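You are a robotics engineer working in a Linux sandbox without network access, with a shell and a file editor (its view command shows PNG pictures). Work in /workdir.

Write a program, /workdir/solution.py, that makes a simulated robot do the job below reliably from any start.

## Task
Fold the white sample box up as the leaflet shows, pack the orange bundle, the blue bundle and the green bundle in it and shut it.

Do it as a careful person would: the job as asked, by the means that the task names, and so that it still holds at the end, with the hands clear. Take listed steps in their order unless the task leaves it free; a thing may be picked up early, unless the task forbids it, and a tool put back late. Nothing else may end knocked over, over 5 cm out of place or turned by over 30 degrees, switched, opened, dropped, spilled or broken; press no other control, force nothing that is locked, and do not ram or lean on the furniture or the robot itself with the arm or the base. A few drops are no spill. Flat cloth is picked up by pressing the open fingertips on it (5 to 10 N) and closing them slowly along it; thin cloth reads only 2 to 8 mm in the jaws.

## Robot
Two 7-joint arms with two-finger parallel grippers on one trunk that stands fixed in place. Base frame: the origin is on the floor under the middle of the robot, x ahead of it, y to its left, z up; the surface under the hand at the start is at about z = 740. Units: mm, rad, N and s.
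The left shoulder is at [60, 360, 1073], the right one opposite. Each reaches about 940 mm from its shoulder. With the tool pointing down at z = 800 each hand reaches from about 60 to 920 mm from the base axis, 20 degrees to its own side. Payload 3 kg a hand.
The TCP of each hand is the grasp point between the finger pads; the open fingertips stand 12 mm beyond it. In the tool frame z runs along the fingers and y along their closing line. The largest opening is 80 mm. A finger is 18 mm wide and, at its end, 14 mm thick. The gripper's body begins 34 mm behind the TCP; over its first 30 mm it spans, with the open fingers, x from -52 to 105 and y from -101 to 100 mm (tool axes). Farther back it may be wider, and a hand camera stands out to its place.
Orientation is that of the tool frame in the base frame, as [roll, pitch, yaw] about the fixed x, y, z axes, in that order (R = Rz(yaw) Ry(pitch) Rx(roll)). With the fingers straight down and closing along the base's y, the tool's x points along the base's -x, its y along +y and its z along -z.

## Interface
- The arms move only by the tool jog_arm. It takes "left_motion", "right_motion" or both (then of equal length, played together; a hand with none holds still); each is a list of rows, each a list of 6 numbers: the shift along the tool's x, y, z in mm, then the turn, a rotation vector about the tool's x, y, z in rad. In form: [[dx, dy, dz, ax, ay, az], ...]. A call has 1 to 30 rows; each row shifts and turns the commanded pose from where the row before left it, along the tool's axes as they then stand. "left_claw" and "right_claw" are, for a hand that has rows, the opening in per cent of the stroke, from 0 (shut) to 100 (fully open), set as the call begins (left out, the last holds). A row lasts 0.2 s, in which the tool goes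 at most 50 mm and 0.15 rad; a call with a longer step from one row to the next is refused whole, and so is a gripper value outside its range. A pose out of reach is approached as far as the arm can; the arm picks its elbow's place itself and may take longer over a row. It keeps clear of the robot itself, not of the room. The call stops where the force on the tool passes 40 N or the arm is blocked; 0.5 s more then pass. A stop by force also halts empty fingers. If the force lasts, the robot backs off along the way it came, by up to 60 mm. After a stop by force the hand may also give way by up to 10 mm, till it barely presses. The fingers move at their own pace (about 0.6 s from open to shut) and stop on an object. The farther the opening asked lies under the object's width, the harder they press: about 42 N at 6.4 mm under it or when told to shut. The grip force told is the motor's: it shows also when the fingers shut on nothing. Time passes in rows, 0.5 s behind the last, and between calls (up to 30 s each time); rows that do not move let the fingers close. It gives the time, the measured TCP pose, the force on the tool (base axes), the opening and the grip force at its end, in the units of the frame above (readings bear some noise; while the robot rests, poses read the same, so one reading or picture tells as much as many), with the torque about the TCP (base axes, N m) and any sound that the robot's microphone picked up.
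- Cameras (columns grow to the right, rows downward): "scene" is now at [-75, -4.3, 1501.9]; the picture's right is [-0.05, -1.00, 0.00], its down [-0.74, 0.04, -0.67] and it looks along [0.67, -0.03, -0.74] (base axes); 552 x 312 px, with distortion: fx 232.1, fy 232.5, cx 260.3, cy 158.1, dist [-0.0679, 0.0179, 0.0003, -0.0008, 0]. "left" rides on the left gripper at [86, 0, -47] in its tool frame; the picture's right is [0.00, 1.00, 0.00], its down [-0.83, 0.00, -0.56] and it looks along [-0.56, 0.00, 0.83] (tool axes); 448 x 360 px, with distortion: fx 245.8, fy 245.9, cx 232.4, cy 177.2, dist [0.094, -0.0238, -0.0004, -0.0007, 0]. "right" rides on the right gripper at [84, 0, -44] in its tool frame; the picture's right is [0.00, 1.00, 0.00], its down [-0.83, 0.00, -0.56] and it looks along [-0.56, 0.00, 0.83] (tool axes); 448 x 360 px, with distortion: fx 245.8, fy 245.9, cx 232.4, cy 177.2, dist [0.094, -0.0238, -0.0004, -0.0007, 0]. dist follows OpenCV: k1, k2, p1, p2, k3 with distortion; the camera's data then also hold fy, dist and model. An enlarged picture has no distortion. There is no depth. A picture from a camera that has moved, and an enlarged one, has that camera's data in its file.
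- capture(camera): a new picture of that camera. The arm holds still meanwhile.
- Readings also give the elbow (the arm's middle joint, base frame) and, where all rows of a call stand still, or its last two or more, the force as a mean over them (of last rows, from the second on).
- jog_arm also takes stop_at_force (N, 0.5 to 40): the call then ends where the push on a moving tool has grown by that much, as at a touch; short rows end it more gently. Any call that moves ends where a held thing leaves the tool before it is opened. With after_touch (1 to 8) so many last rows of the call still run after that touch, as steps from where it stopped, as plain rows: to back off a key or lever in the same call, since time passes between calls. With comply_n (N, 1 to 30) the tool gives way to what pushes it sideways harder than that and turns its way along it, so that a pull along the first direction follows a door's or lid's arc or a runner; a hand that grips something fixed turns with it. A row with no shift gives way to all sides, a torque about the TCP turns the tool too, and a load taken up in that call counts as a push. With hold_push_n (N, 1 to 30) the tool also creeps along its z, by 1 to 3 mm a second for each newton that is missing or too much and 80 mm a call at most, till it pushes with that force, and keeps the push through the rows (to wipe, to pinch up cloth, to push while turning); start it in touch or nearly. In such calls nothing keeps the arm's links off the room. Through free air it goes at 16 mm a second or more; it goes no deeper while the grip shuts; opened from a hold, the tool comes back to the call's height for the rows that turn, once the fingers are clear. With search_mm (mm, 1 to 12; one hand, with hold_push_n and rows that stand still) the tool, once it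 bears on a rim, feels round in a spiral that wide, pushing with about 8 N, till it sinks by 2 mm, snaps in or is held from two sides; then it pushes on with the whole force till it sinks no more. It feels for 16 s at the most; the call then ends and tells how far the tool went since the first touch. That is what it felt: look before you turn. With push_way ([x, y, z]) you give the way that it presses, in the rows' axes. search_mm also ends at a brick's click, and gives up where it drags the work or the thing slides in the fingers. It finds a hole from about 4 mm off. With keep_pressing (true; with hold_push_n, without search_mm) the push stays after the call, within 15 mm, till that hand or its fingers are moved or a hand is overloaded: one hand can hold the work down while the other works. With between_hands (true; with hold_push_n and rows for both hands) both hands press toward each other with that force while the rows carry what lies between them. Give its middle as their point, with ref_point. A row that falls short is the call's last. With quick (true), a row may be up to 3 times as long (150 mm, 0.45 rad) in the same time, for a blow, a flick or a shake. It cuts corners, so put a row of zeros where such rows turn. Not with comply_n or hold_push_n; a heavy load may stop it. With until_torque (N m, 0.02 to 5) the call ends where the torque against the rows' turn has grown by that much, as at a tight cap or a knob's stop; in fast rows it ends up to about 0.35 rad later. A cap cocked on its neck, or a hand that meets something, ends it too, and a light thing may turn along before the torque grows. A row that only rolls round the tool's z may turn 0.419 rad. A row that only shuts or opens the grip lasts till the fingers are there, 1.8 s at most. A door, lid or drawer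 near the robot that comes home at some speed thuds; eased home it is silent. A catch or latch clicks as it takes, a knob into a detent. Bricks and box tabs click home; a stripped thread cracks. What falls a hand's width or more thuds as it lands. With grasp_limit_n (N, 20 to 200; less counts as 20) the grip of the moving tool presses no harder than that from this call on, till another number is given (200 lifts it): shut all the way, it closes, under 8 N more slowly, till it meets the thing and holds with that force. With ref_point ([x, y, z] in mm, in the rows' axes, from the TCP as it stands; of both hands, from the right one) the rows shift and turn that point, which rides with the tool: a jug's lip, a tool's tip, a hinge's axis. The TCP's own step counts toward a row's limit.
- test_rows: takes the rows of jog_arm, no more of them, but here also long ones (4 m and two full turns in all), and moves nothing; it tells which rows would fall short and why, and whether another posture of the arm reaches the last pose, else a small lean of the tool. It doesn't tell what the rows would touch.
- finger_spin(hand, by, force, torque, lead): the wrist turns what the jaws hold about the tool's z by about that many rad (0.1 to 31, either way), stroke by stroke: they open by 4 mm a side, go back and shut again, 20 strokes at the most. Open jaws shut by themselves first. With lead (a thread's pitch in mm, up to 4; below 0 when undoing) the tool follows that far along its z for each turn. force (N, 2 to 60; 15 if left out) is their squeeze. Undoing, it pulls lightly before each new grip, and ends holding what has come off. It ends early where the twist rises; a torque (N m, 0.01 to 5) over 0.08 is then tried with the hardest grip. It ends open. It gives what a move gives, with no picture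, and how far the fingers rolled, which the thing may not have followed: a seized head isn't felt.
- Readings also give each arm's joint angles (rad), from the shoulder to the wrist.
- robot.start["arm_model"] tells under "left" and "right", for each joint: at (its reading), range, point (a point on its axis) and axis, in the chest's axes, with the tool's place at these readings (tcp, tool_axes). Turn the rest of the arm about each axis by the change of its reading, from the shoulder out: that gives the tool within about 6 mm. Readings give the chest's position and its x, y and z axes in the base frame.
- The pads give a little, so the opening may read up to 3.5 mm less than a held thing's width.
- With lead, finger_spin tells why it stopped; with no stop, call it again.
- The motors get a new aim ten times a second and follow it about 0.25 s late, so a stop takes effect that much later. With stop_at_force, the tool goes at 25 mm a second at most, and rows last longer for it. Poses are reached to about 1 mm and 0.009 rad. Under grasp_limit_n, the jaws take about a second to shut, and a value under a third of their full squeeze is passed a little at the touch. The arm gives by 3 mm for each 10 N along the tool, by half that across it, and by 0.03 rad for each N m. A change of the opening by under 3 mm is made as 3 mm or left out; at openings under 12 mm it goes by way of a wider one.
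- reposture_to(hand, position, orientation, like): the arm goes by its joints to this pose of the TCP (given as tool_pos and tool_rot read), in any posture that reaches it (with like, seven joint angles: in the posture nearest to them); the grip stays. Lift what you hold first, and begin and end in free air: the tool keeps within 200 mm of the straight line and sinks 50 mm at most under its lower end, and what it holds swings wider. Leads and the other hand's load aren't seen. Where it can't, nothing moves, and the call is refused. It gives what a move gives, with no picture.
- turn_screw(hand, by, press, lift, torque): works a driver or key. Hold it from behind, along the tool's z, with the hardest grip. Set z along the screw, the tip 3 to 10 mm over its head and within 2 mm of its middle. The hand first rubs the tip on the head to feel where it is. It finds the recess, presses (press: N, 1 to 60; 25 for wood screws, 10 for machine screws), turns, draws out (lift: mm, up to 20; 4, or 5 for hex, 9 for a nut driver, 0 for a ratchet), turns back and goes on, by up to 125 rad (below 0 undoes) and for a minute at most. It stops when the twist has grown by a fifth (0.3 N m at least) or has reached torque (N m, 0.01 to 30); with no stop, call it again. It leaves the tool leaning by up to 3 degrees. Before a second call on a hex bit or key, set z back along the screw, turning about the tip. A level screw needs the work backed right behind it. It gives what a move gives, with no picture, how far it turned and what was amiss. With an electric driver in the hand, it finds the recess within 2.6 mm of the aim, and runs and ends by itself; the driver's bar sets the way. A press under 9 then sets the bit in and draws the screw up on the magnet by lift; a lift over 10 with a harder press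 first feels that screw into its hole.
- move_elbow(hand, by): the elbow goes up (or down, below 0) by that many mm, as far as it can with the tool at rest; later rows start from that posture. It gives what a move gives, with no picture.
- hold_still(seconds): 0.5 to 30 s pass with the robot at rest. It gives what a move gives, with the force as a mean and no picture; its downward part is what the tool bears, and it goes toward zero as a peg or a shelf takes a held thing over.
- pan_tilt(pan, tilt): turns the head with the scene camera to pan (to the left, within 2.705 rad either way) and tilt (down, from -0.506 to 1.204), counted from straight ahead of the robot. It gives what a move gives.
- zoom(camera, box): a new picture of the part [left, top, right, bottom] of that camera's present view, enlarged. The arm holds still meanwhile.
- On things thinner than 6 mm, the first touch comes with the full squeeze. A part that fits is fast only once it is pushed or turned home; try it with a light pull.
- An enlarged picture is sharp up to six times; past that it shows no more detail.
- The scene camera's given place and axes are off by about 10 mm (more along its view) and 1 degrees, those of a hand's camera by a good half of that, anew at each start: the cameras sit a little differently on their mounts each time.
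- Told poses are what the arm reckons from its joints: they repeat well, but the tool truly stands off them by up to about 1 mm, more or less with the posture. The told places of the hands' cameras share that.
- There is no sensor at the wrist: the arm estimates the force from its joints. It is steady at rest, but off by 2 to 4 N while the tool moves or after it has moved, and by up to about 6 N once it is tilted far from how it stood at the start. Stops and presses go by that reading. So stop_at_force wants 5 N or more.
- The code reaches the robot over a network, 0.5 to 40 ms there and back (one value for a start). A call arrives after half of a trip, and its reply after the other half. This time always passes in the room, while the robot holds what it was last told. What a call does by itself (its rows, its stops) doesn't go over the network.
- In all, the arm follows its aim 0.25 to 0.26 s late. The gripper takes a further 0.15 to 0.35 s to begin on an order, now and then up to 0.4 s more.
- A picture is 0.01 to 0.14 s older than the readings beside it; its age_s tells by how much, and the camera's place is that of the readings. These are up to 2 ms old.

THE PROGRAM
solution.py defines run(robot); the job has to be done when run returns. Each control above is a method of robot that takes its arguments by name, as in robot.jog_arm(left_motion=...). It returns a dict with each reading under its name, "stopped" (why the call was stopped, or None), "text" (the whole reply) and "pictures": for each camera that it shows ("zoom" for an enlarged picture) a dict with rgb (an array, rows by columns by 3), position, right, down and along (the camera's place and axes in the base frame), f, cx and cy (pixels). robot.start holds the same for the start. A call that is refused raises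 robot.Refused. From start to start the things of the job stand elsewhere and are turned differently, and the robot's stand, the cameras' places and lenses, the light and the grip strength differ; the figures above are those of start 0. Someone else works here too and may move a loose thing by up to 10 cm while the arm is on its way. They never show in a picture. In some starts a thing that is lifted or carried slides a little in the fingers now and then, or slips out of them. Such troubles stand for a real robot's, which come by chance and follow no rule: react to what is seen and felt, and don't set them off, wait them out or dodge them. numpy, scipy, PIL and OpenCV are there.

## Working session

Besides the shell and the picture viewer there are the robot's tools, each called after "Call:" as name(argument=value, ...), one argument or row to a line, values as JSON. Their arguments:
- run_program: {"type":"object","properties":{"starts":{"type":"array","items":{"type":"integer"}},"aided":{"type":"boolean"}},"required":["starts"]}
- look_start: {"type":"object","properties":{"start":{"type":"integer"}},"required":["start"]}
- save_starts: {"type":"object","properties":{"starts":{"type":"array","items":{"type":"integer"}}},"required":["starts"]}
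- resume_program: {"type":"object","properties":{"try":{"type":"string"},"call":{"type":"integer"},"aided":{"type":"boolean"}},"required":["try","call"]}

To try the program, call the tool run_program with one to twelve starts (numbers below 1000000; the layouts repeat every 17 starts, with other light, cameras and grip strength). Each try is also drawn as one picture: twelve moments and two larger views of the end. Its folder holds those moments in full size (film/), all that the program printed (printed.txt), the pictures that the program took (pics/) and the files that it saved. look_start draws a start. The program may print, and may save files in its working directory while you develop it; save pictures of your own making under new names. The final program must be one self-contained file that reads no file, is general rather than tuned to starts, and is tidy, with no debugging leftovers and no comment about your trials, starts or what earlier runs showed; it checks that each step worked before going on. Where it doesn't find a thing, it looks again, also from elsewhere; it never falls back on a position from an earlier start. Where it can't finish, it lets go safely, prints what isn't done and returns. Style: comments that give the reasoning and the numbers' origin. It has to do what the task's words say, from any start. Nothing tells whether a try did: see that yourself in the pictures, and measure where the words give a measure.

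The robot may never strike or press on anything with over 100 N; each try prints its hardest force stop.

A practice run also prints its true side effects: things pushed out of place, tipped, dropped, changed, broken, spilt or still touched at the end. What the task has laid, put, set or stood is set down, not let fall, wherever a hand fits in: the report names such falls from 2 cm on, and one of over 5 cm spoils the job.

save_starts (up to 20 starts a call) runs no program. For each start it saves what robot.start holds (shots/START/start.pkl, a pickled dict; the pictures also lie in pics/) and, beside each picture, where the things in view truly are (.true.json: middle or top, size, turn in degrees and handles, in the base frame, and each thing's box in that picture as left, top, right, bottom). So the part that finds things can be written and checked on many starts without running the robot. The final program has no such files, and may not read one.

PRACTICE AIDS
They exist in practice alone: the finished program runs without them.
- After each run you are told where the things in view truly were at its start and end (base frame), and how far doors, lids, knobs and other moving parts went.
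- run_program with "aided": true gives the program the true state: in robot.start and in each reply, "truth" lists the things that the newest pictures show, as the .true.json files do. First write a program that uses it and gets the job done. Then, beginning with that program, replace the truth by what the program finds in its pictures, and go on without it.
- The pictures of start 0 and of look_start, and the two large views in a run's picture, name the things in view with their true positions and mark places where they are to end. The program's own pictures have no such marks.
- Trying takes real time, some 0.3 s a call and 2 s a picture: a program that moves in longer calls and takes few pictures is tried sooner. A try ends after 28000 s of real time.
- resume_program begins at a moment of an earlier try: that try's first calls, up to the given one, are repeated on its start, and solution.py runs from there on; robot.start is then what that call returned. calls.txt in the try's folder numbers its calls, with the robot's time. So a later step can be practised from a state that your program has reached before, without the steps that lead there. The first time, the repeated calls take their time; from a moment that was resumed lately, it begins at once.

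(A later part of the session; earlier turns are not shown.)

```bash
cd /workdir && sed -n 420,976p src/p4.py
```

```text
        along = heading(goal[2])
        return lying(goal[:2] - along * ((held - goal)[:2] @ along), *goal[2:4])

    # ------------------------------------------------------------ sliding the box

    @property
    def working_x(self):
        """At x = 526 the arms reach the tuck.  The front crease has to stay on the table and
        the front flaps' last 30 mm beyond its edge."""
        table_edge = self.mat[0] - MAT_MARGIN
        return np.clip(526, table_edge + 82, table_edge + 145)

    def in_place(self, half_width):
        """Whether the box is near enough to a working pose, and within half_width of the middle."""
        return np.abs(wrap(self.box - (self.working_x, 0, 0)) / (15, half_width, 8)).max() < 1

    def working_pose(self, patches):
        """Where to put the box, and what it claims on the way: square to the table, with the front
        flaps over its edge so that a finger gets under them, and with the bundles off the patches
        if that can be."""
        points = np.array([place(pose, BUNDLE_POINTS) for pose in self.bundles.values()])
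        options = []
        # The flaps stay on the mat, and the far hand has to reach the lid.
        leeway = self.mat_half - 200
        for y in np.arange(max(self.mat[1] - leeway, -120), min(self.mat[1] + leeway, 120), 5):
            goal = vec(self.working_x, y, 0)
            claims = [(pose, footprint(self.folds)) for pose in slide_path(self.box, goal)] + [(goal, patches)]
            gaps = gap(points, claims)
            merit = np.minimum(gaps, 15).sum() - 100 * np.sum(gaps < 2) - 0.02 * abs(abs(y) - 50)
            options.append((merit, goal, claims))
        for _, goal, claims in sorted(options, key=lambda option: -option[0]):
            with contextlib.suppress(Trouble):
                self.ways_out(claims)
                return goal, claims
        raise Trouble("there is no room to slide the box into place")

    def slide(self, side, goal):
        """Pinch a raised side, which also stands it upright, and take the box to goal."""
        angle = wrap(goal[2] - self.box[2])
        # For a long turn the near hand has to reach both sides, and its wrist turns further
        # one way than the other.
        hand = side if abs(angle) < 45 else self.near_hand
        axes = DOWN if hand * angle > -60 else turn(Z, 180) @ DOWN
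        top = side * (FLOOR_V + WALL * cos(self.folds["side", side]) / 2)
        self.arms.fly({hand: [self.at(0, top, 110, axes), self.at(0, top, 70, axes)]}, {hand: 36})
        self.confirm_box()
        self.go(hand, self.at(0, top, 25, axes), self.at(0, side * FLOOR_V, 25, axes))
        self.arms.grip(hand, PINCH)
        self.go(hand, *(self.at(0, side * FLOOR_V, 25, axes, box=pose) for pose in slide_path(self.box, goal)), step=15)
        self.box, self.folds["side", side] = goal, 90
        self.arms.grip(hand, 24)
        self.arms.back_off(hand, 85 * Z)

    def arrange(self, side, patches):
        """Make room for the box and take it by this side to a working pose."""
        self.look_at_bundles()
        goal, claims = self.working_pose(patches)
        self.clear(claims)
        self.bring(side, goal)

    def make_ready(self, patches, unsure=()):
        """Clear patches of the box's frame, and take the box back if it has been moved far."""
        self.clear([(self.box, patches)])
        self.look_at_box(unsure)
        if not self.in_place(135) and not self.packed:
            self.arrange(self.near_hand, WING_ROOM + patches)

    def bring(self, side, goal):
        def done():
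            self.look_at_box()
            return np.abs(wrap(self.box - goal) / [8, 8, 4]).max() < 1

        self.attempt(lambda: self.slide(side, goal), done, "slide the box into place")

    # ------------------------------------------------------------ folding

    def lift_flap(self, side, u, crease, edge, holder, top):
        """Fold a side or a wing over to the angle top with the back of the shut fingers."""
        hand, flip = side * self.facing, turn(Z, 90 - 90 * self.facing)
        holder_axes, length = flip @ across(-hand), edge - crease

        def finger(out, z):
            return self.at(u, side * (crease + out), z, flip @ DOWN, vec(0, -hand * FINGER, TIP))

        def on_face(angle, radius=length - 12):
            return finger(*(radius * heading(angle) + HALF * heading(angle - 90) + (0, HALF)))

        self.arms.fly({-hand: [self.at(*holder, z, holder_axes) for z in (90, 25)],
                       hand: [finger(length + 6, z) for z in (90, 25)]}, {-hand: 70, hand: 0})
        self.hold_down(-hand, *holder, holder_axes, 30)
        self.confirm_box()
        # 5 mm too far gives 10 N on the edge, three times what the crease asks.  Tips that
        # slide sideways on the mat judder, so they stay above it.
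        self.lift_edge(hand, finger, length, 5, 1)
        arc = [on_face(angle) for angle in np.linspace(90, top, 7)]
        self.go(hand, *arc, step=10)
        self.arms.wait(HOLD_SECONDS)
        self.go(hand, *arc[::-1], finger(22, length - 8), finger(22, 90), step=12)
        self.arms.back_off(-hand, 85 * Z)

    def fold_side(self, side):
        name, ears = ("side", side), [("ear", side, end) for end in (1, -1)]

        def action():
            self.clear([(self.box, [finger_patch(side, 0, SIDE_V)])])
            self.look_at_box()
            # With the arm's give, 159 degrees come to 155, of which the crease keeps 91.
            self.lift_flap(side, 0, FLOOR_V, SIDE_V, (0, -side * 80), 159)

        def done():
            # On the way over, the ears meet the card and stay bent outward.
            self.folds.update({name: 90, **dict.fromkeys(ears, -30)})
            self.look_at_box([name, *ears])
            self.measure(([name], np.arange(0, 101, 2)), (ears, (0, -30)))
            self.folds.update(dict.fromkeys(ears, -30 if self.folds[name] > 80 else 0))
            return self.folds[name] > 84

        self.attempt(action, done, "fold a side up")

    def fold_sides(self):
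        points = np.concatenate([place(pose, BUNDLE_POINTS) for pose in self.bundles.values()])
        first = max(NAME, key=lambda side: gap(points, [(self.box, [finger_patch(side, 0, SIDE_V)])]))
        self.fold_side(first)
        self.arrange(first, [TRAY_ROOM, finger_patch(-first, 0, SIDE_V)])
        self.fold_side(-first)

    def on_ear(self, side, end, angle, above=0, point=TIP * Z):
        """The pose that has a point of the tool on an ear, with the jaws closing across it."""
        up, inside = vec(0, side * cos(89), sin(89)), vec(0, -side * sin(89), cos(89))
        way = end * cos(angle) * X + sin(angle) * inside
        spot = vec(end * EAR_U, side * FLOOR_V, HALF) + (28 + above) * up + 44 * way
        return self.at(*spot, np.column_stack([-way, np.cross(up, way), -up]), point)

    def turn_ears(self, side, ends):
        """Fold ears in with the jaws as a loose fork.

        The fork twists an ear about its crease; a plain push would tip the side over instead.
        """
        def fork(end, angle, above=0):
            return self.on_ear(side, end, angle, above)

        holder = (178, -side * 60)
        self.arms.fly({-side: [self.at(*holder, 90, across(-side))], side: [self.at(0, side * 150, 110, across(side))]},
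                      {-side: 56, side: 40})
        self.hold_down(-side, *holder, across(-side), 20)
        self.confirm_box()
        for end in ends:
            # The wrist turns no further out than this; the open fork still takes the ear in.
            start = max(self.folds["ear", side, end], -25)
            self.go(side, fork(end, start, 55), fork(end, start), jaws=40)
            self.arms.grip(side, 6)
            # With the fork's play, 152 degrees come to 147, of which the crease keeps 86.
            self.go(side, *(fork(end, angle) for angle in (*np.arange(start + 7.5, 152, 7.5), 152)))
            self.arms.wait(5)
            self.go(side, *(fork(end, angle) for angle in np.linspace(152, 85, 10)[1:]))
            self.arms.grip(side, 24)
            self.go(side, fork(end, 85, 55))
            self.folds["ear", side, end] = 85
        self.arms.back_off(-side, 90 * Z)

    def fold_ears(self):
        def ends_out(side):
            return [end for end in (-1, 1) if self.folds["ear", side, end] < 76]

        def done(side):
            ears = [("ear", side, end) for end in (-1, 1)]
            self.look_at_box([("side", side), *ears])
            self.measure(([("side", side)], np.arange(78, 95, 2)), (ears, np.arange(77, 94, 4)))
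            for ear in ears:
                self.measure(([ear], np.arange(-50, 120, 2)))
            return not ends_out(side)

        for side in NAME:
            self.attempt(lambda: self.turn_ears(side, ends_out(side)), lambda: done(side), "fold the ears in")
        # The sides have sagged outward by now, which lifts the ears into the inner wall's way.
        self.bring(1, self.box)
        self.arrange(-1, WING_ROOM)

    def curl_front(self, hand):
        """Raise the front wall and curl its flap over the ears, which leaves it between the jaws."""
        def back(u, z, up=0, opening=40):
            return self.at(u, 70 * hand, z, across(hand, 45), on_finger(hand, opening / 2 + FINGER, up))

        def under(angle, bend, opening=0):
            """The far finger's back under the flap's end, with its upper creases bent by bend."""
            way = heading(180 - angle - bend)
            end = (vec(-FLOOR_U, HALF) + 52.9 * heading(180 - angle) + 7 * heading(180 - angle - bend / 2)
                   + 53.4 * way + HALF * heading(270 - angle - bend))
            return back(*end, 12, opening) if angle + bend < 45 else back(*(end - 12 * way), 0, opening)

        # First break the lowest crease alone: it bears the most while the flap is long.
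        # The robot's own stand leaves no more room than this behind the flap.
        before = shifted(under(-4, 0), -19 * turn(Z, self.box[2])[:, 0])
        holder_way = [self.at(66, -v * hand, z, across(-hand)) for v, z in ((200, 150), (25, 90), (25, 25))]
        own_way = [self.at(-30, 120 * hand, 130, across(hand)), shifted(before, 110 * Z), shifted(before, 60 * Z)]
        self.arms.fly({-hand: holder_way, hand: own_way}, {-hand: 80, hand: 0})
        self.hold_down(-hand, 66, -25 * hand, across(-hand), 25)
        self.confirm_box()
        self.go(hand, before)
        rise = ((-4, 0), (3, 3), (10, 7), (20, 9), (32, 9), (45, 9), (60, 9), (75, 9))
        self.go(hand, *(under(*state) for state in rise), step=8)
        self.go(hand, under(60, 6), under(45, 3), under(28, 0), under(28, 0, 40), step=12)
        self.arms.grip(hand, 40)
        # The holder makes way; the far finger then curls the flap over while the near one
        # comes to rest against the wall.
        self.arms.back_off(-hand, 25 * Z)
        self.hold_down(-hand, 115, -25 * hand, across(-hand), 20)
        curl = ((-138, 64), (-108, 89), (-70, 97), (-52, 96), (-39, 91), (-25, 78))
        if self.folds.get("wall top"):
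            # A flap that is curled already won't draw the wall up, so the near finger has to.
            curl = ((-138, 70), curl[-1])
        self.go(hand, *(back(u, z) for u, z in curl), step=8)
        self.folds.update({"front wall": 50, "wall top": 55, "inner wall": 60})

    def lock_front(self, hand):
        """Roll the inner wall down inside and press its tabs home."""
        def pad(u, z, lean, opening, up=0):
            """The near finger's pad on the outside of the front wall."""
            return self.at(u, 70 * hand, z + up, across(hand, lean), on_finger(hand, -opening / 2, up))

        def rolled(z, lean, opening):
            return pad(-63.2, z, lean, opening, 15.5)

        try:
            self.go(hand, *(pad(-65, z, lean, 40) for z, lean in ((38, 35), (32, 30), (26, 30), (20, 30))), step=4)
            self.go(hand, pad(-63.4, 18, 15, 34), jaws=34, step=3, swing=3.5)
            self.go(hand, pad(-63.4, 17, 0, 30), rolled(18, -12, 30), jaws=30, step=3, swing=3.5)
            # From here on the box has to be free to follow the pinch; a holder would judder on it.
            self.arms.back_off(-hand, 90 * Z)
            # The jaws shut by 8 mm at a time and the hand follows, so that the near pad stays put.
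            # Rocking the pinch back lifts the tabs over the floor, till the walls lie together.
            for lean in (-12, -12, -8, -4, 0, -6, 0, -6, 0, -6, 0):
                opening = self.arms.reading(hand, "opening")
                self.go(hand, rolled(16, lean, max(opening - 4, 9)), jaws=opening - 8 if opening > 20 else 0,
                        step=1.5, swing=2, still=3)
                if lean == 0 and self.arms.reading(hand, "opening") < 11:
                    break
            # Rocking it forward drags them down into their slots.
            for lean in (-8, -16, -24):
                self.go(hand, rolled(16, lean, self.arms.reading(hand, "opening")), step=1, swing=2, still=1)
        finally:
            self.arms.grip(hand, 36)
            self.arms.aim[hand] = self.arms.pose(hand)
            self.go(hand, rolled(20, 0, 30))
            # An inner wall that isn't locked is a spring, and would wedge the box between the fingers.
            self.arms.grip(hand, 80)
        self.arms.back_off(hand, 80 * Z)

    def fold_front(self):
        flaps = {"front wall": 90, "wall top": 82, "inner wall": 98, ("ear", 1, -1): 90, ("ear", -1, -1): 90}

        def action():
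            self.make_ready([TRAY_PATCH], unsure)
            unsure.extend(flaps)
            # Leaning back this far, the near hand's wrist would come too close to its shoulder.
            hand = -self.near_hand
            self.curl_front(hand)
            self.lock_front(hand)

        def done():
            # Each of the two tabs clicks as it goes home.
            locked = self.arms.heard.count("click") >= 2
            if locked:
                self.folds.update(flaps)
                unsure.clear()
            self.look_at_box(unsure)
            return locked

        self.arms.heard, unsure = "", []
        self.attempt(action, done, "lock the front wall")

    def wing_stands(self, side):
        """A wing has to lean in a little to pass inside the side when the lid comes down."""
        name = ("wing", side)
        self.folds[name] = 95
        self.look_at_box([name])
        self.measure(([name], np.arange(0, 112, 1.5)))
        return self.folds[name] > 90

    def fold_wing(self, side):
        def action():
            self.make_ready([finger_patch(side, WING_U, WING_V)])
            # Of 165 degrees the crease keeps 96.
            self.lift_flap(side, WING_U, LID_V, WING_V, (170, -side * 70), 165)

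        self.attempt(action, lambda: self.wing_stands(side), "fold a wing of the lid")

    def lift_tuck(self):
        """Fold the tuck like a wing, but only so far that it springs back to about 50 degrees:
        that spring against the inner wall is all that keeps the lid shut."""
        hand, length = self.near_hand, END_U - TUCK_U

        def finger(out, z):
            # The far finger's pad does the work, which keeps the hand's body off what stands
            # behind the mat.  The lean lifts the near finger over the lid.
            return self.at(TUCK_U + out, 58 * hand, z, across(hand, -3), on_finger(hand, 40))

        def on_face(angle):
            return finger(*(35 * heading(angle) + HALF * heading(angle - 90) + (0, HALF)))

        # Tilted away, the holder can stand nearly in line with the push, so the box doesn't turn.
        holder, tilted = (118, -12 * hand), across(-hand, 0, 18)
        self.arms.fly({-hand: [self.at(*holder, z, tilted) for z in (100, 25)],
                       hand: [finger(length + 6, z) for z in (80, 25)]}, {-hand: 80, hand: 80})
        self.hold_down(-hand, *holder, tilted, 30, 5)
        self.confirm_box()
        # This crease is twice as long as a side's; 10 mm too far gives 19 N on its edge.  A
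        # push toward the robot bends the arm upward, so the tip has to start on the mat.
        self.lift_edge(hand, finger, length, 10, -0.6)
        self.go(hand, on_face(85), on_face(96), step=10)
        self.arms.wait(1)
        self.go(hand, on_face(80), finger(45, 25), finger(45, 80), step=10)
        self.arms.back_off(-hand, 85 * Z)

    def fold_lid_flaps(self):
        for side in NAME:
            self.fold_wing(side)

        def action():
            self.make_ready([(TUCK_U, END_U + 40, -100, 100)], ["tuck"])
            self.lift_tuck()

        def done():
            self.folds["tuck"] = 50
            self.look_at_box(["tuck"])
            # Round 50 degrees the tuck's edge moves along the line of sight, so the picture
            # only tells that from a tuck that has slipped off early.
            self.measure((["tuck"], [*range(0, 25, 3), 50]))
            return self.folds["tuck"] == 50

        self.attempt(action, done, "fold the tuck")

    # ------------------------------------------------------------ packing

    def pack_one(self, colour, level):
        def stack(way=90):
            return lying(place(self.box, (STACK_U, 0, 0)), self.box[2] + way, level)

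        def action():
            set_down.append(False)
            self.look_at_bundles()
            if self.on_edge(colour):
                self.clear([])
            self.look_at_box()
            self.move_bundle(colour, side_of(self.bundles[colour][:2] - self.box[:2]), stack())
            set_down[-1] = True

        def done():
            # Even if it has fallen into place, a bundle is taken up once more and set down.
            if set_down == [False]:
                return False
            self.look_at_box()
            for way in (90, -90):
                pose = self.bundle_near(colour, stack(way))
                # The tuck has to pass before the stack, and the wings beside it with 5 mm to spare.
                if pose is not None and np.all(np.abs(wrap(pose - stack(way)))[:3] < (9, 4.5, 4)):
                    self.bundles[colour] = pose
                    return True
            return False

        set_down = []
        self.attempt(action, done, f"pack the {colour} bundle", tries=5)
        self.packed.append(colour)

    def pack(self):
        for index, colour in enumerate(COLOURS):
            self.pack_one(colour, 2 * HALF + index * BUNDLE[2])

    # ------------------------------------------------------------ shutting

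    def push_ear(self, side):
        """Push a back ear in with the shut fingers, as far as the stack behind it allows."""
        def behind(angle, above=6):
            return self.on_ear(side, 1, angle, above, vec(0, -side * (FINGER + HALF), TIP))

        start = max(self.folds["ear", side, 1] - 20, -25)
        self.arms.fly({side: [behind(start, 80), behind(start, 30)]}, {side: 0})
        if self.descend(side, behind(start)) > 3:
            raise Trouble("the fingers came down on the ear")
        self.go(side, *(behind(angle) for angle in np.linspace(start, 122, 12)))
        self.arms.wait(HOLD_SECONDS)
        self.go(side, *(behind(angle) for angle in (110, 95, 80, 70)), behind(70, 80))

    def mend_flaps(self):
        """A bundle may have bent a wing or a back ear outward.  The lid would jam on either."""
        for side in NAME:
            if not self.wing_stands(side):
                self.fold_wing(side)
            for _ in range(2):
                self.measure(([("ear", side, 1)], np.arange(-20, 96, 2)))
                if self.folds["ear", side, 1] > 80:
                    break
                self.push_ear(side)
                self.arms.home()
                self.look_at_box([("ear", side, 1)])

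    def beside_box(self, hand):
        """Where a hand is clear of the lid's swing and of the other arm."""
        return self.at(40, hand * 270, 200, across(hand))

    def raise_lid(self, hand):
        """Pinch the tuck and lead the lid up and over with it, until it slopes by 55 degrees."""
        wall_now, lid_now = self.folds["back wall"], self.folds["lid"]

        def pinch(wall, lid, tuck, radius=17):
            # The wrist can lean the hand back to just short of level.
            tuck = min(tuck, 177 - wall - lid)
            u, z = on_tuck(wall, lid, tuck, radius)
            return self.at(u, hand * 88, z, across(hand, wall + lid + tuck - 90))

        # The back wall's crease has to give first, so the other two are kept within their
        # springy range (18 degrees) until the wall stands.
        course = [(3, 3, 85), (7, 7, 78), (12, 10, 72), (18, 12, 66), (26, 12, 60), (34, 12, 55), (42, 12, 50),
                  (50, 12, 48), (58, 12, 46), (66, 12, 45), (74, 12, 44), (81, 13, 43), (87, 15, 42), (87, 22, 40)]
        # Once the lid is 22 degrees past upright, the pinching hand is about to meet the holder.
        course = [(wall, max(lid, lid_now), tuck) for wall, lid, tuck in course if wall_now < wall <= 112 - lid_now]
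        start = wall_now, lid_now, min(90, course[0][2] + 5)
        # The holder stands on the front wall's top, leaning away from the coming lid.
        leaning = turn(Y, -25) @ DOWN
        self.arms.fly({-hand: [self.at(-59, -hand * 88, z, leaning) for z in (120, 80)],
                       hand: [pinch(*start, radius) for radius in (90, 60)]}, {-hand: 32, hand: 80})
        self.hold_down(-hand, -59, -hand * 88, leaning, 20, WALL_TOP)
        self.confirm_box()
        self.go(hand, pinch(*start))
        if self.arms.grip(hand, 0) < HALF:
            raise Trouble("the tuck is not between the jaws")
        self.go(hand, *(pinch(*state) for state in course), step=12, carrying=True)
        self.arms.back_off(-hand, 30 * Z)
        self.arms.fly({-hand: [self.at(-80, -hand * 200, 130, leaning), self.beside_box(-hand)]}, {-hand: 62})
        # A wall that jams tips the box up, and leading the lid on would then push it off the
        # table.  The pinching arm hides half of the tray.
        self.folds.update(zip(LID_PANELS, course[-1]))
        if fit_box(self.zoom_on_box(), self.folds, self.box, unsure=LID_PANELS)[1] < 0.2:
            raise Trouble("the box did not stay flat on the table")
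        onward = [pinch(87, lid, 35) for lid in (30, 38, 46) if lid > lid_now]
        self.go(hand, *onward, pinch(87, 55, 35), step=8, carrying=True)
        self.folds.update({"back wall": 87, "lid": 55})

    def tuck_in(self, hand):
        """The other hand lowers the lid while this one bends the tuck in behind the front wall."""
        lid_now = self.folds["lid"]

        def straddle(lid, aside=20, back=0):
            """One finger behind the back wall, which would lean out, and one on the lid."""
            behind, way = vec(64, 41), heading(lid + 90)
            crease = vec(FLOOR_U, HALF + WALL) + HALF * heading(lid) - behind
            span = crease + (np.sqrt((crease @ way) ** 2 - crease @ crease + 62 ** 2) - crease @ way) * way
            u, z = behind + span / 2 + back * heading(78)
            return self.at(u, -hand * aside, z, across(-hand, -np.degrees(np.arctan2(span[1], -span[0])), 15))

        def push(lid, tuck, out=0):
            u, z = on_tuck(90, lid, tuck, 29, HALF + out)
            return self.at(u, hand * 25, z, across(hand, 10, 15), on_finger(hand, 12.5, 1))

        way_on = [straddle(lid_now, 200, 60), straddle(lid_now, back=50), straddle(lid_now, back=15)]
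        self.arms.fly({-hand: way_on}, {-hand: 62})
        self.go(-hand, straddle(lid_now), step=5)
        self.arms.grip(hand, 36)
        self.arms.back_off(hand, -70 * self.arms.aim[hand][1][:, 2])
        way_round = [self.at(-130, hand * 60, 160, across(hand, 40)), push(lid_now, 30, 25), push(lid_now, 30, 8)]
        self.arms.fly({hand: way_round}, {hand: 0})
        # At 96 degrees the tuck's edge just grazes the wall as it comes down.  The arms' give
        # takes 10 from the aim, so 114 leaves it 6 mm of room.
        self.go(hand, *(push(lid_now, tuck) for tuck in np.linspace(38, 103, 10)), step=5)
        for lid, tuck in ((60, 114), (64, 114), (67, 110), (70, 101)):
            self.arms.move({hand: [push(max(lid, lid_now), tuck)], -hand: [straddle(max(lid, lid_now))]}, step=5)
        self.go(-hand, straddle(76), step=3, swing=3)
        # The lid's own spring holds the hand 4 mm back, a tuck that stands on the wall twice that.
        if self.arms.lag(-hand)[2] > 7:
            raise Trouble("the tuck has come down on the front wall")
        self.go(hand, *(self.at(-85, hand * 25, z, across(hand, 10, 15)) for z in (80, 115)), step=10)
        self.go(-hand, straddle(84), step=3, swing=3)
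        self.arms.wait(3)
        self.arms.fly({-hand: [straddle(84, back=60), self.beside_box(-hand)]})

    def press_lid(self, hand):
        """Press the lid's front down flush and let its crease settle."""
        def over(z):
            return self.at(-30, hand * 25, z, across(hand, 10, 15))

        self.arms.fly({hand: [over(115), over(85)]}, {hand: 0})
        # Tilted and leaning, the fingers' corner is some 5 mm lower than their middle.
        self.go(hand, over(72), over(WALL_TOP + 3.5), step=3)
        self.arms.wait(HOLD_SECONDS)
        self.go(hand, over(70), step=5)
        self.arms.back_off(hand, 60 * Z)

    def close_lid(self):
        """Take the lid on from wherever it stands."""
        hand = self.near_hand
        if self.folds["back wall"] < 10:
            self.mend_flaps()
        if self.folds["back wall"] < 75 or self.folds["lid"] < 50:
            self.raise_lid(hand)
        if self.folds["lid"] < 76:
            self.tuck_in(hand)
        self.press_lid(hand)

    def centre_box(self):
        """Take the box by its front wall to where both arms have room for the lid."""
        hand = self.near_hand
        goal = vec(self.working_x, 40 * hand, 0)

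        def on_wall(z, box=None):
            return self.at(-57, 0, z, across(hand), box=box)

        self.arms.fly({hand: [on_wall(120), on_wall(75)]}, {hand: 22})
        self.confirm_box()
        if self.go(hand, on_wall(40), stop_at_force=9):
            raise Trouble("the fingers did not pass round the front wall")
        self.arms.grip(hand, 0, grasp_limit_n=20)
        self.go(hand, on_wall(40, goal), step=12)
        self.box = goal
        self.arms.grip(hand, 22, grasp_limit_n=200)
        self.arms.back_off(hand, 70 * Z)

    def shut(self):
        def centred():
            self.look_at_box()
            return self.in_place(65)

        def done():
            self.folds.update({"back wall": 87.5, "lid": 92, "tuck": 88})
            self.look_at_box(LID_PANELS)
            view = self.zoom_on_box(["floor"])
            self.folds, clearness = fit_folds(view, self.box, self.folds, (["lid"], range(70, 96)))
            # A lid that is nearly down shows its printed frame plainly; else it has sprung open.
            if clearness < 0.5:
                wings = [("wing", side) for side in NAME]
                clearness = self.measure((["back wall", "lid"], LID_STATES), (["tuck"], (48, 56)), (wings, [96]))
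            if clearness < 0.25:
                raise Trouble("the lid is not to be seen")
            # Level is 180 degrees, and the picture tells it to within 2.
            return self.folds["back wall"] + self.folds["lid"] > 175

        if not centred():
            self.attempt(self.centre_box, centred, "slide the box to the middle")
        self.folds.update({"back wall": 0, "lid": 0})
        self.attempt(self.close_lid, done, "shut the lid")


def run(robot):
    job = Job(robot)
    steps = [("find the box and the bundles", job.survey), ("fold the sides up", job.fold_sides),
             ("fold the ears in", job.fold_ears), ("fold and lock the front wall", job.fold_front),
             ("fold the lid's wings and tuck", job.fold_lid_flaps), ("pack the bundles", job.pack),
             ("shut the lid", job.shut)]
    for index, (_, step) in enumerate(steps):
        try:
            step()
        except Trouble as trouble:
            job.arms.let_go()
            with contextlib.suppress(Trouble):
                job.arms.home()
            print(f"Stopped: {trouble}. Not done: {'; '.join(what for what, _ in steps[index:])}.")
            return
    print("The box is folded, packed and shut.")
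```

```bash
cd /workdir && cat src/p1.py src/p3.py
```

```text
"""Fold the white sample box, pack the three bundles in it and shut it.

The cameras are first set right on the flat blank, whose die-cut is known.  From then on a model
of the folded box is fitted to the pictures before and after each step, and a step that has not
worked is done again.  Mostly one hand pins the card to the table while the other folds it.

Lengths are in mm, angles in degrees.  The box frame has its origin on the table under the
middle of the box's floor, with u toward the lid, v to the left of that and z up.  A hand is
named by the sign of its side: +1 is the left one, -1 the right one.
"""
import contextlib
import itertools
import re

import cv2
import numpy as np
from scipy.optimize import least_squares
from scipy.spatial.transform import Rotation

X, Y, Z = np.eye(3)
TABLE = 740.0


class Trouble(Exception):
    """A step did not go as it should."""


def vec(*parts):
    return np.array(parts, float)


def sin(angle):
    return np.sin(np.radians(angle))


def cos(angle):
    return np.cos(np.radians(angle))


def heading(angle):
    return vec(cos(angle), sin(angle))


def turn(axis, angle):
    return Rotation.from_rotvec(np.radians(angle) * np.asarray(axis, float)).as_matrix()


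def wrap(angle, period=360):
    return (angle + period / 2) % period - period / 2


def place(pose, points):
    """Points given in the frame of a thing that lies at pose, in the base frame.

    A pose is (x, y, yaw), followed by (height, slope, roll) unless the thing lies on the table.
    """
    points = np.asarray(points, float)
    if len(pose) > 3:
        points = points @ (turn(Y, pose[4]) @ turn(X, pose[5])).T + pose[3] * Z
    return points @ turn(Z, pose[2]).T + vec(pose[0], pose[1], TABLE)


def lying(spot, yaw, height=0, slope=0):
    return vec(spot[0], spot[1], yaw, height, slope, 0)


# ---------------------------------------------------------------- the box and the bundles

# The die-cut as measured on rectified pictures of the flat blank.  The card is 3 mm thick
# and folds about its middle layer.
HALF = 1.5
FLOOR_U, FLOOR_V = 61.4, 126.3
WALL = 53.1
EAR_U, SIDE_V, WING_V = 58.5, 179.5, 166.8
LID_U, LID_V, TUCK_U, END_U = 114.5, 122.3, 227.5, 272.7
MIDDLE = vec(50, 0, 0)
BUNDLE = vec(222, 44, 16)


def both_sides(outline):
    return outline + [(u, -v) for u, v in outline[::-1]]


# Name: (parent, a point of the crease, its axis such that a positive angle folds up, outline).
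PANELS = {
    "floor": (None, None, None, both_sides([(-FLOOR_U, FLOOR_V), (FLOOR_U, FLOOR_V)])),
    "front wall": ("floor", (-FLOOR_U, 0), Y, both_sides([(-114.3, 127.5), (-FLOOR_U, 127.5)])),
    "wall top": ("front wall", (-114.3, 0), Y, both_sides([(-121.3, 123.6), (-114.3, 123.6)])),
    "inner wall": ("wall top", (-121.3, 0), Y, both_sides(
        [(-172.4, 52.5), (-175.4, 54), (-175.4, 85.5), (-172.4, 87), (-172.4, 120.8),
         (-121.3, 123.6)])),
    "back wall": ("floor", (FLOOR_U, 0), -Y, both_sides([(FLOOR_U, FLOOR_V), (LID_U, FLOOR_V)])),
    "lid": ("back wall", (LID_U, 0), -Y, both_sides([(LID_U, LID_V), (TUCK_U, LID_V)])),
    "tuck": ("lid", (TUCK_U, 0), -Y, both_sides([(TUCK_U, 117.5), (END_U, 105.7)])),
}
for _s in (1, -1):
    PANELS["side", _s] = ("floor", (0, _s * FLOOR_V), _s * X, [
        (u, _s * v) for u, v in ((-EAR_U, FLOOR_V), (EAR_U, FLOOR_V), (EAR_U, SIDE_V), (-EAR_U, SIDE_V))])
    PANELS["wing", _s] = ("lid", (0, _s * LID_V), _s * X, [
        (u, _s * v) for u, v in ((121, LID_V), (221.7, LID_V), (203.5, WING_V), (170.5, WING_V),
                                 (151.5, 157.2), (137.5, 148), (127.5, 138.5), (122.3, 130))])
    for _e in (1, -1):
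        PANELS["ear", _s, _e] = (("side", _s), (_e * EAR_U, 0), -_e * Y, [
            (_e * u, _s * v) for u, v in ((EAR_U, 129), (118.3, 129), (118.3, 167.5), (98.3, 177.5), (EAR_U, 177.5))])


# ---------------------------------------------------------------- the arms

NAME = {1: "left", -1: "right"}
# Fingers straight down and closing along y, with the hand's camera toward the robot.
DOWN = np.diag([-1.0, 1, -1])
# The fingertips stand this far beyond the TCP; a finger is this thick at its end.
TIP, FINGER = 12, 13.5
# Where a hand waits: out of the scene camera's sight of the mat.  The joints (the same for
# both, as the arms are mirrored) put the elbow outward, since the forearms meet otherwise.
HOME, HOME_JOINTS = vec(500, 420, 1000), [-1.88, 0.88, 1.85, 2.44, -0.91, 1.22, -1.04]
# With the tool upright a hand gets 797 mm from the axis of its shoulder.
SHOULDER, REACH = vec(60, 360), 780


def across(hand, lean=0, tilt=0):
    """Tool axes with the jaws closing along x and the camera on the hand's own side.

    lean tips the hand back toward the robot, tilt out to its own side.
    """
    return turn(Y, -lean) @ turn(X, -hand * tilt) @ turn(Z, -90 * hand) @ DOWN


def on_finger(hand, ahead, up=0):
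    """For a hand held across, the point ahead of the jaws' middle and up from the tips."""
    return vec(0, hand * ahead, TIP - up)


def side_of(point):
    return 1 if point[1] > 0 else -1


def wrist(hand, pose):
    """Of the two ways round to grip a long thing at pose, the yaw that the wrist has room for."""
    return wrap(pose[2] + 45 * hand, 180) - 45 * hand


def shifted(pose, by):
    return pose[0] + by, pose[1]


def reaches(hand, points):
    return np.linalg.norm(points[..., :2] - SHOULDER * [1, hand], axis=-1) < REACH


def shortfall(reply):
    """What a reply says of poses that were missed by more than the arm gives anyway."""
    text = " ".join(f"{key}: {reply[key]}" for key in reply if "out of reach" in key)
    misses = re.findall(r"short by ([\d.]+) mm and ([\d.]+) rad", text)
    return "" if misses and all(float(mm) < 3 and float(rad) < 0.1 for mm, rad in misses) else text


class Arms:
    """Moves the tools through poses, each a (position, axes) of the TCP in the base frame."""

    def __init__(self, robot):
        self.robot, self.reply, self.heard = robot, robot.start, ""
        self.aim = {hand: self.pose(hand) for hand in NAME}

    def call(self, control, **arguments):
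        try:
            reply = getattr(self.robot, control)(**arguments)
        except self.robot.Refused as refusal:
            raise Trouble(f"{control} was refused: {refusal}") from refusal
        if "left_tool_pos" in reply:
            self.reply = reply
        self.heard += reply.get("heard") or ""
        return reply

    def reading(self, hand, what):
        return np.array(self.reply[f"{NAME[hand]}_{what}"], float)

    def pose(self, hand):
        return self.reading(hand, "tool_pos"), Rotation.from_euler("xyz", self.reading(hand, "tool_rot")).as_matrix()

    def lag(self, hand):
        """How far the tool is from its aim; the arm gives, so this also tells of a contact."""
        return self.pose(hand)[0] - self.aim[hand][0]

    def take_aim(self, hand):
        """After a stop, the robot's aim is where the tool would be without its load: the arm
        gives 0.3 mm a newton along the tool and half that across it."""
        position, axes = self.pose(hand)
        self.aim[hand] = position - axes @ (vec(0.15, 0.15, 0.3) * (self.reading(hand, "wrist_force") @ axes)), axes

    def wait(self, seconds):
        self.call("hold_still", seconds=seconds)

    def move(self, paths, jaws=None, step=30, swing=8, still=0, carrying=False, **options):
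        """Take each hand through its list of poses, by at most step mm and swing degrees a row.

        jaws gives openings in mm, still adds rows at rest.  Tells whether a touch that was
        asked for ended the move; any other stop or a pose not reached is trouble.
        """
        rows = self.rows(paths, step, swing, still)
        claws = {f"{NAME[hand]}_claw": float(opening) / 0.8 for hand, opening in (jaws or {}).items()}
        while rows:
            motions = {f"{NAME[hand]}_motion": [] for hand in paths}
            for row in rows[:30]:
                for hand, (position, axes) in row.items():
                    last_position, last_axes = self.aim[hand]
                    spin = Rotation.from_matrix(last_axes.T @ axes).as_rotvec()
                    motions[f"{NAME[hand]}_motion"].append(np.r_[(position - last_position) @ last_axes, spin].tolist())
                    self.aim[hand] = position, axes
            reply = self.call("jog_arm", **motions, **claws, **options)
            stop = reply["stopped"] or shortfall(reply)
            if not stop:
                rows, claws = rows[30:], {}
                continue
            for hand in paths:
                self.take_aim(hand)
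            if "held thing" in stop and not carrying:
                # Card that only lay between the jaws has come clear of them; go on.
                rest = rows[min(int(re.search(r"row (\d+)", stop)[1]), len(rows) - 1):]
                rows, claws = self.rows({hand: [row[hand] for row in rest] for hand in paths}, step, swing, 0), {}
            elif "stop_at_force" in options and "as much as was asked" in stop:
                return True
            else:
                raise Trouble(stop)
        return False

    def rows(self, paths, step, swing, still):
        """The poses between, one {hand: pose} a row; the hands pass their poses together."""
        rows, here = [], {hand: self.aim[hand] for hand in paths}
        for index in range(max(map(len, paths.values()))):
            goal = {hand: path[min(index, len(path) - 1)] for hand, path in paths.items()}
            shift = {hand: goal[hand][0] - here[hand][0] for hand in paths}
            spin = {hand: Rotation.from_matrix(here[hand][1].T @ goal[hand][1]).as_rotvec() for hand in paths}
            count = int(max(max(np.linalg.norm(shift[hand]) / step, np.degrees(np.linalg.norm(spin[hand])) / swing)
                            for hand in paths) - 1e-6) + 1
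            rows += [{hand: (here[hand][0] + share * shift[hand],
                             here[hand][1] @ Rotation.from_rotvec(share * spin[hand]).as_matrix()) for hand in paths}
                     for share in np.arange(1, count + 1) / count]
            here = goal
        return rows + [here] * still

    def fly(self, paths, jaws=None, **options):
        """A quick move through free air, put right if the robot's aim has drifted from ours."""
        self.move(paths, jaws, step=48, **options)
        adrift = [hand for hand in paths if np.linalg.norm(self.lag(hand)) > 2
                  or np.abs(self.pose(hand)[1] - self.aim[hand][1]).max() > 0.015]
        if adrift:
            self.aim.update({hand: self.pose(hand) for hand in adrift})
            self.move({hand: paths[hand][-1:] for hand in adrift}, **options)

    def grip(self, hand, opening, **options):
        """Work the jaws on the spot and give the opening that they come to."""
        try:
            self.move({hand: [self.aim[hand]]}, {hand: opening}, still=4, **options)
        except Trouble:
            # The jolt of the jaws meeting a thing can stop a call; a lasting load stops it again.
            self.move({hand: [self.aim[hand]]}, {hand: opening}, still=4, **options)
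        return float(self.reading(hand, "opening"))

    def back_off(self, hand, by):
        """Leave a contact.  A press or a hold moves the robot's aim, so ours is taken anew."""
        self.aim[hand] = self.pose(hand)
        self.move({hand: [shifted(self.aim[hand], by)]}, still=1)
        self.aim[hand] = self.pose(hand)

    def let_go(self):
        """From any state, free the fingers and draw them out the way they point."""
        for hand in NAME:
            self.aim[hand] = self.pose(hand)
            if self.aim[hand][0][2] < TABLE + 230:
                with contextlib.suppress(Trouble):
                    # Empty shut jaws stay shut, lest they push the card beside them.
                    if self.reading(hand, "opening") > 1:
                        self.grip(hand, min(80, self.reading(hand, "opening") + 16), grasp_limit_n=200)
                    self.back_off(hand, -70 * self.aim[hand][1][:, 2])
                    self.back_off(hand, 60 * Z)

    def home(self):
        goals = {hand: (HOME * [1, hand, 1], across(hand)) for hand in NAME}
        with contextlib.suppress(Trouble):
            self.fly({hand: [goal] for hand, goal in goals.items()})
        for hand, (position, axes) in goals.items():
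            if np.abs(self.reading(hand, "joint angles") - HOME_JOINTS).max() > 0.2:
                self.call("reposture_to", hand=NAME[hand], position=position.tolist(), like=HOME_JOINTS,
                          orientation=Rotation.from_matrix(axes).as_euler("xyz").tolist())
                self.aim[hand] = self.pose(hand)


# ---------------------------------------------------------------- room on the table

# A patch is (u from, u to, v from, v to).  A claim is a pose with patches in its frame.
BUNDLE_POINTS = np.array([(u, v, 0) for u in np.linspace(-111, 111, 13) for v in (-22, 22)])
GRIP_POINTS = np.array([(u, v, 0) for u in (-12, 12) for v in (-42, -30, 30, 42)])
BODY_POINTS = np.array([(u, v, 0) for u in (-25, 25) for v in (-101, 0, 101)])
BUNDLE_PATCH, GRIP_PATCH = (-111, 111, -22, 22), (-12, 12, -42, 42)
# The folded tray; the same with room for a finger's thick root between it and a bundle;
# and all that may stand up, with the ears at their widest.
TRAY_PATCH, TRAY_ROOM, RAISED_PATCH = (-63, 61, -128, 128), (-63, 61, -158, 158), (-120, 275, -160, 160)


def footprint(folds, height=0):
    """The patches that those of the box's panels cover which reach above that height."""
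    return [(u.min(), u.max(), v.min(), v.max())
            for u, v, z in (corners(folds, name).T for name in PANELS) if z.max() > height]


def finger_patch(side, u, edge):
    """What the shut fingers take up when they come down beside a flap's edge."""
    return (u - 11, u + 11, *sorted((side * edge, side * (edge + 6 + 2 * FINGER))))


def gap(points, claims):
    """The least distance from each set of points (the last axis but one) to the claims."""
    least = np.inf
    for pose, patches in claims:
        local = (points[..., :2] - pose[:2]) @ turn(Z, pose[2])[:2, :2]
        for u0, u1, v0, v1 in patches:
            beyond = np.maximum(np.maximum(vec(u0, v0) - local, local - vec(u1, v1)), 0)
            least = np.minimum(least, np.hypot(beyond[..., 0], beyond[..., 1]).min(-1))
    return least


def slide_path(start, goal):
    """Box poses from start to goal, with the turn made about its middle, where it needs least room."""
    first = vec(*place(start, MIDDLE)[:2], start[2])
    last = vec(*place(goal, MIDDLE)[:2], start[2] + wrap(goal[2] - start[2]))
    stops = [first, last]
    if abs(last[2] - first[2]) > 45:
        # A long turn is made on the spot and further forward, which leaves the mat's back
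        # corners to the bundles.
        stops[1:1] = [vec(last[0] - 45, last[1], yaw) for yaw in (first[2], last[2])]
    stages = np.concatenate([np.linspace(a, b, 4 + int(abs(b[2] - a[2]) / 8)) for a, b in zip(stops, stops[1:])])
    return [stage - turn(Z, stage[2]) @ MIDDLE for stage in stages]
```

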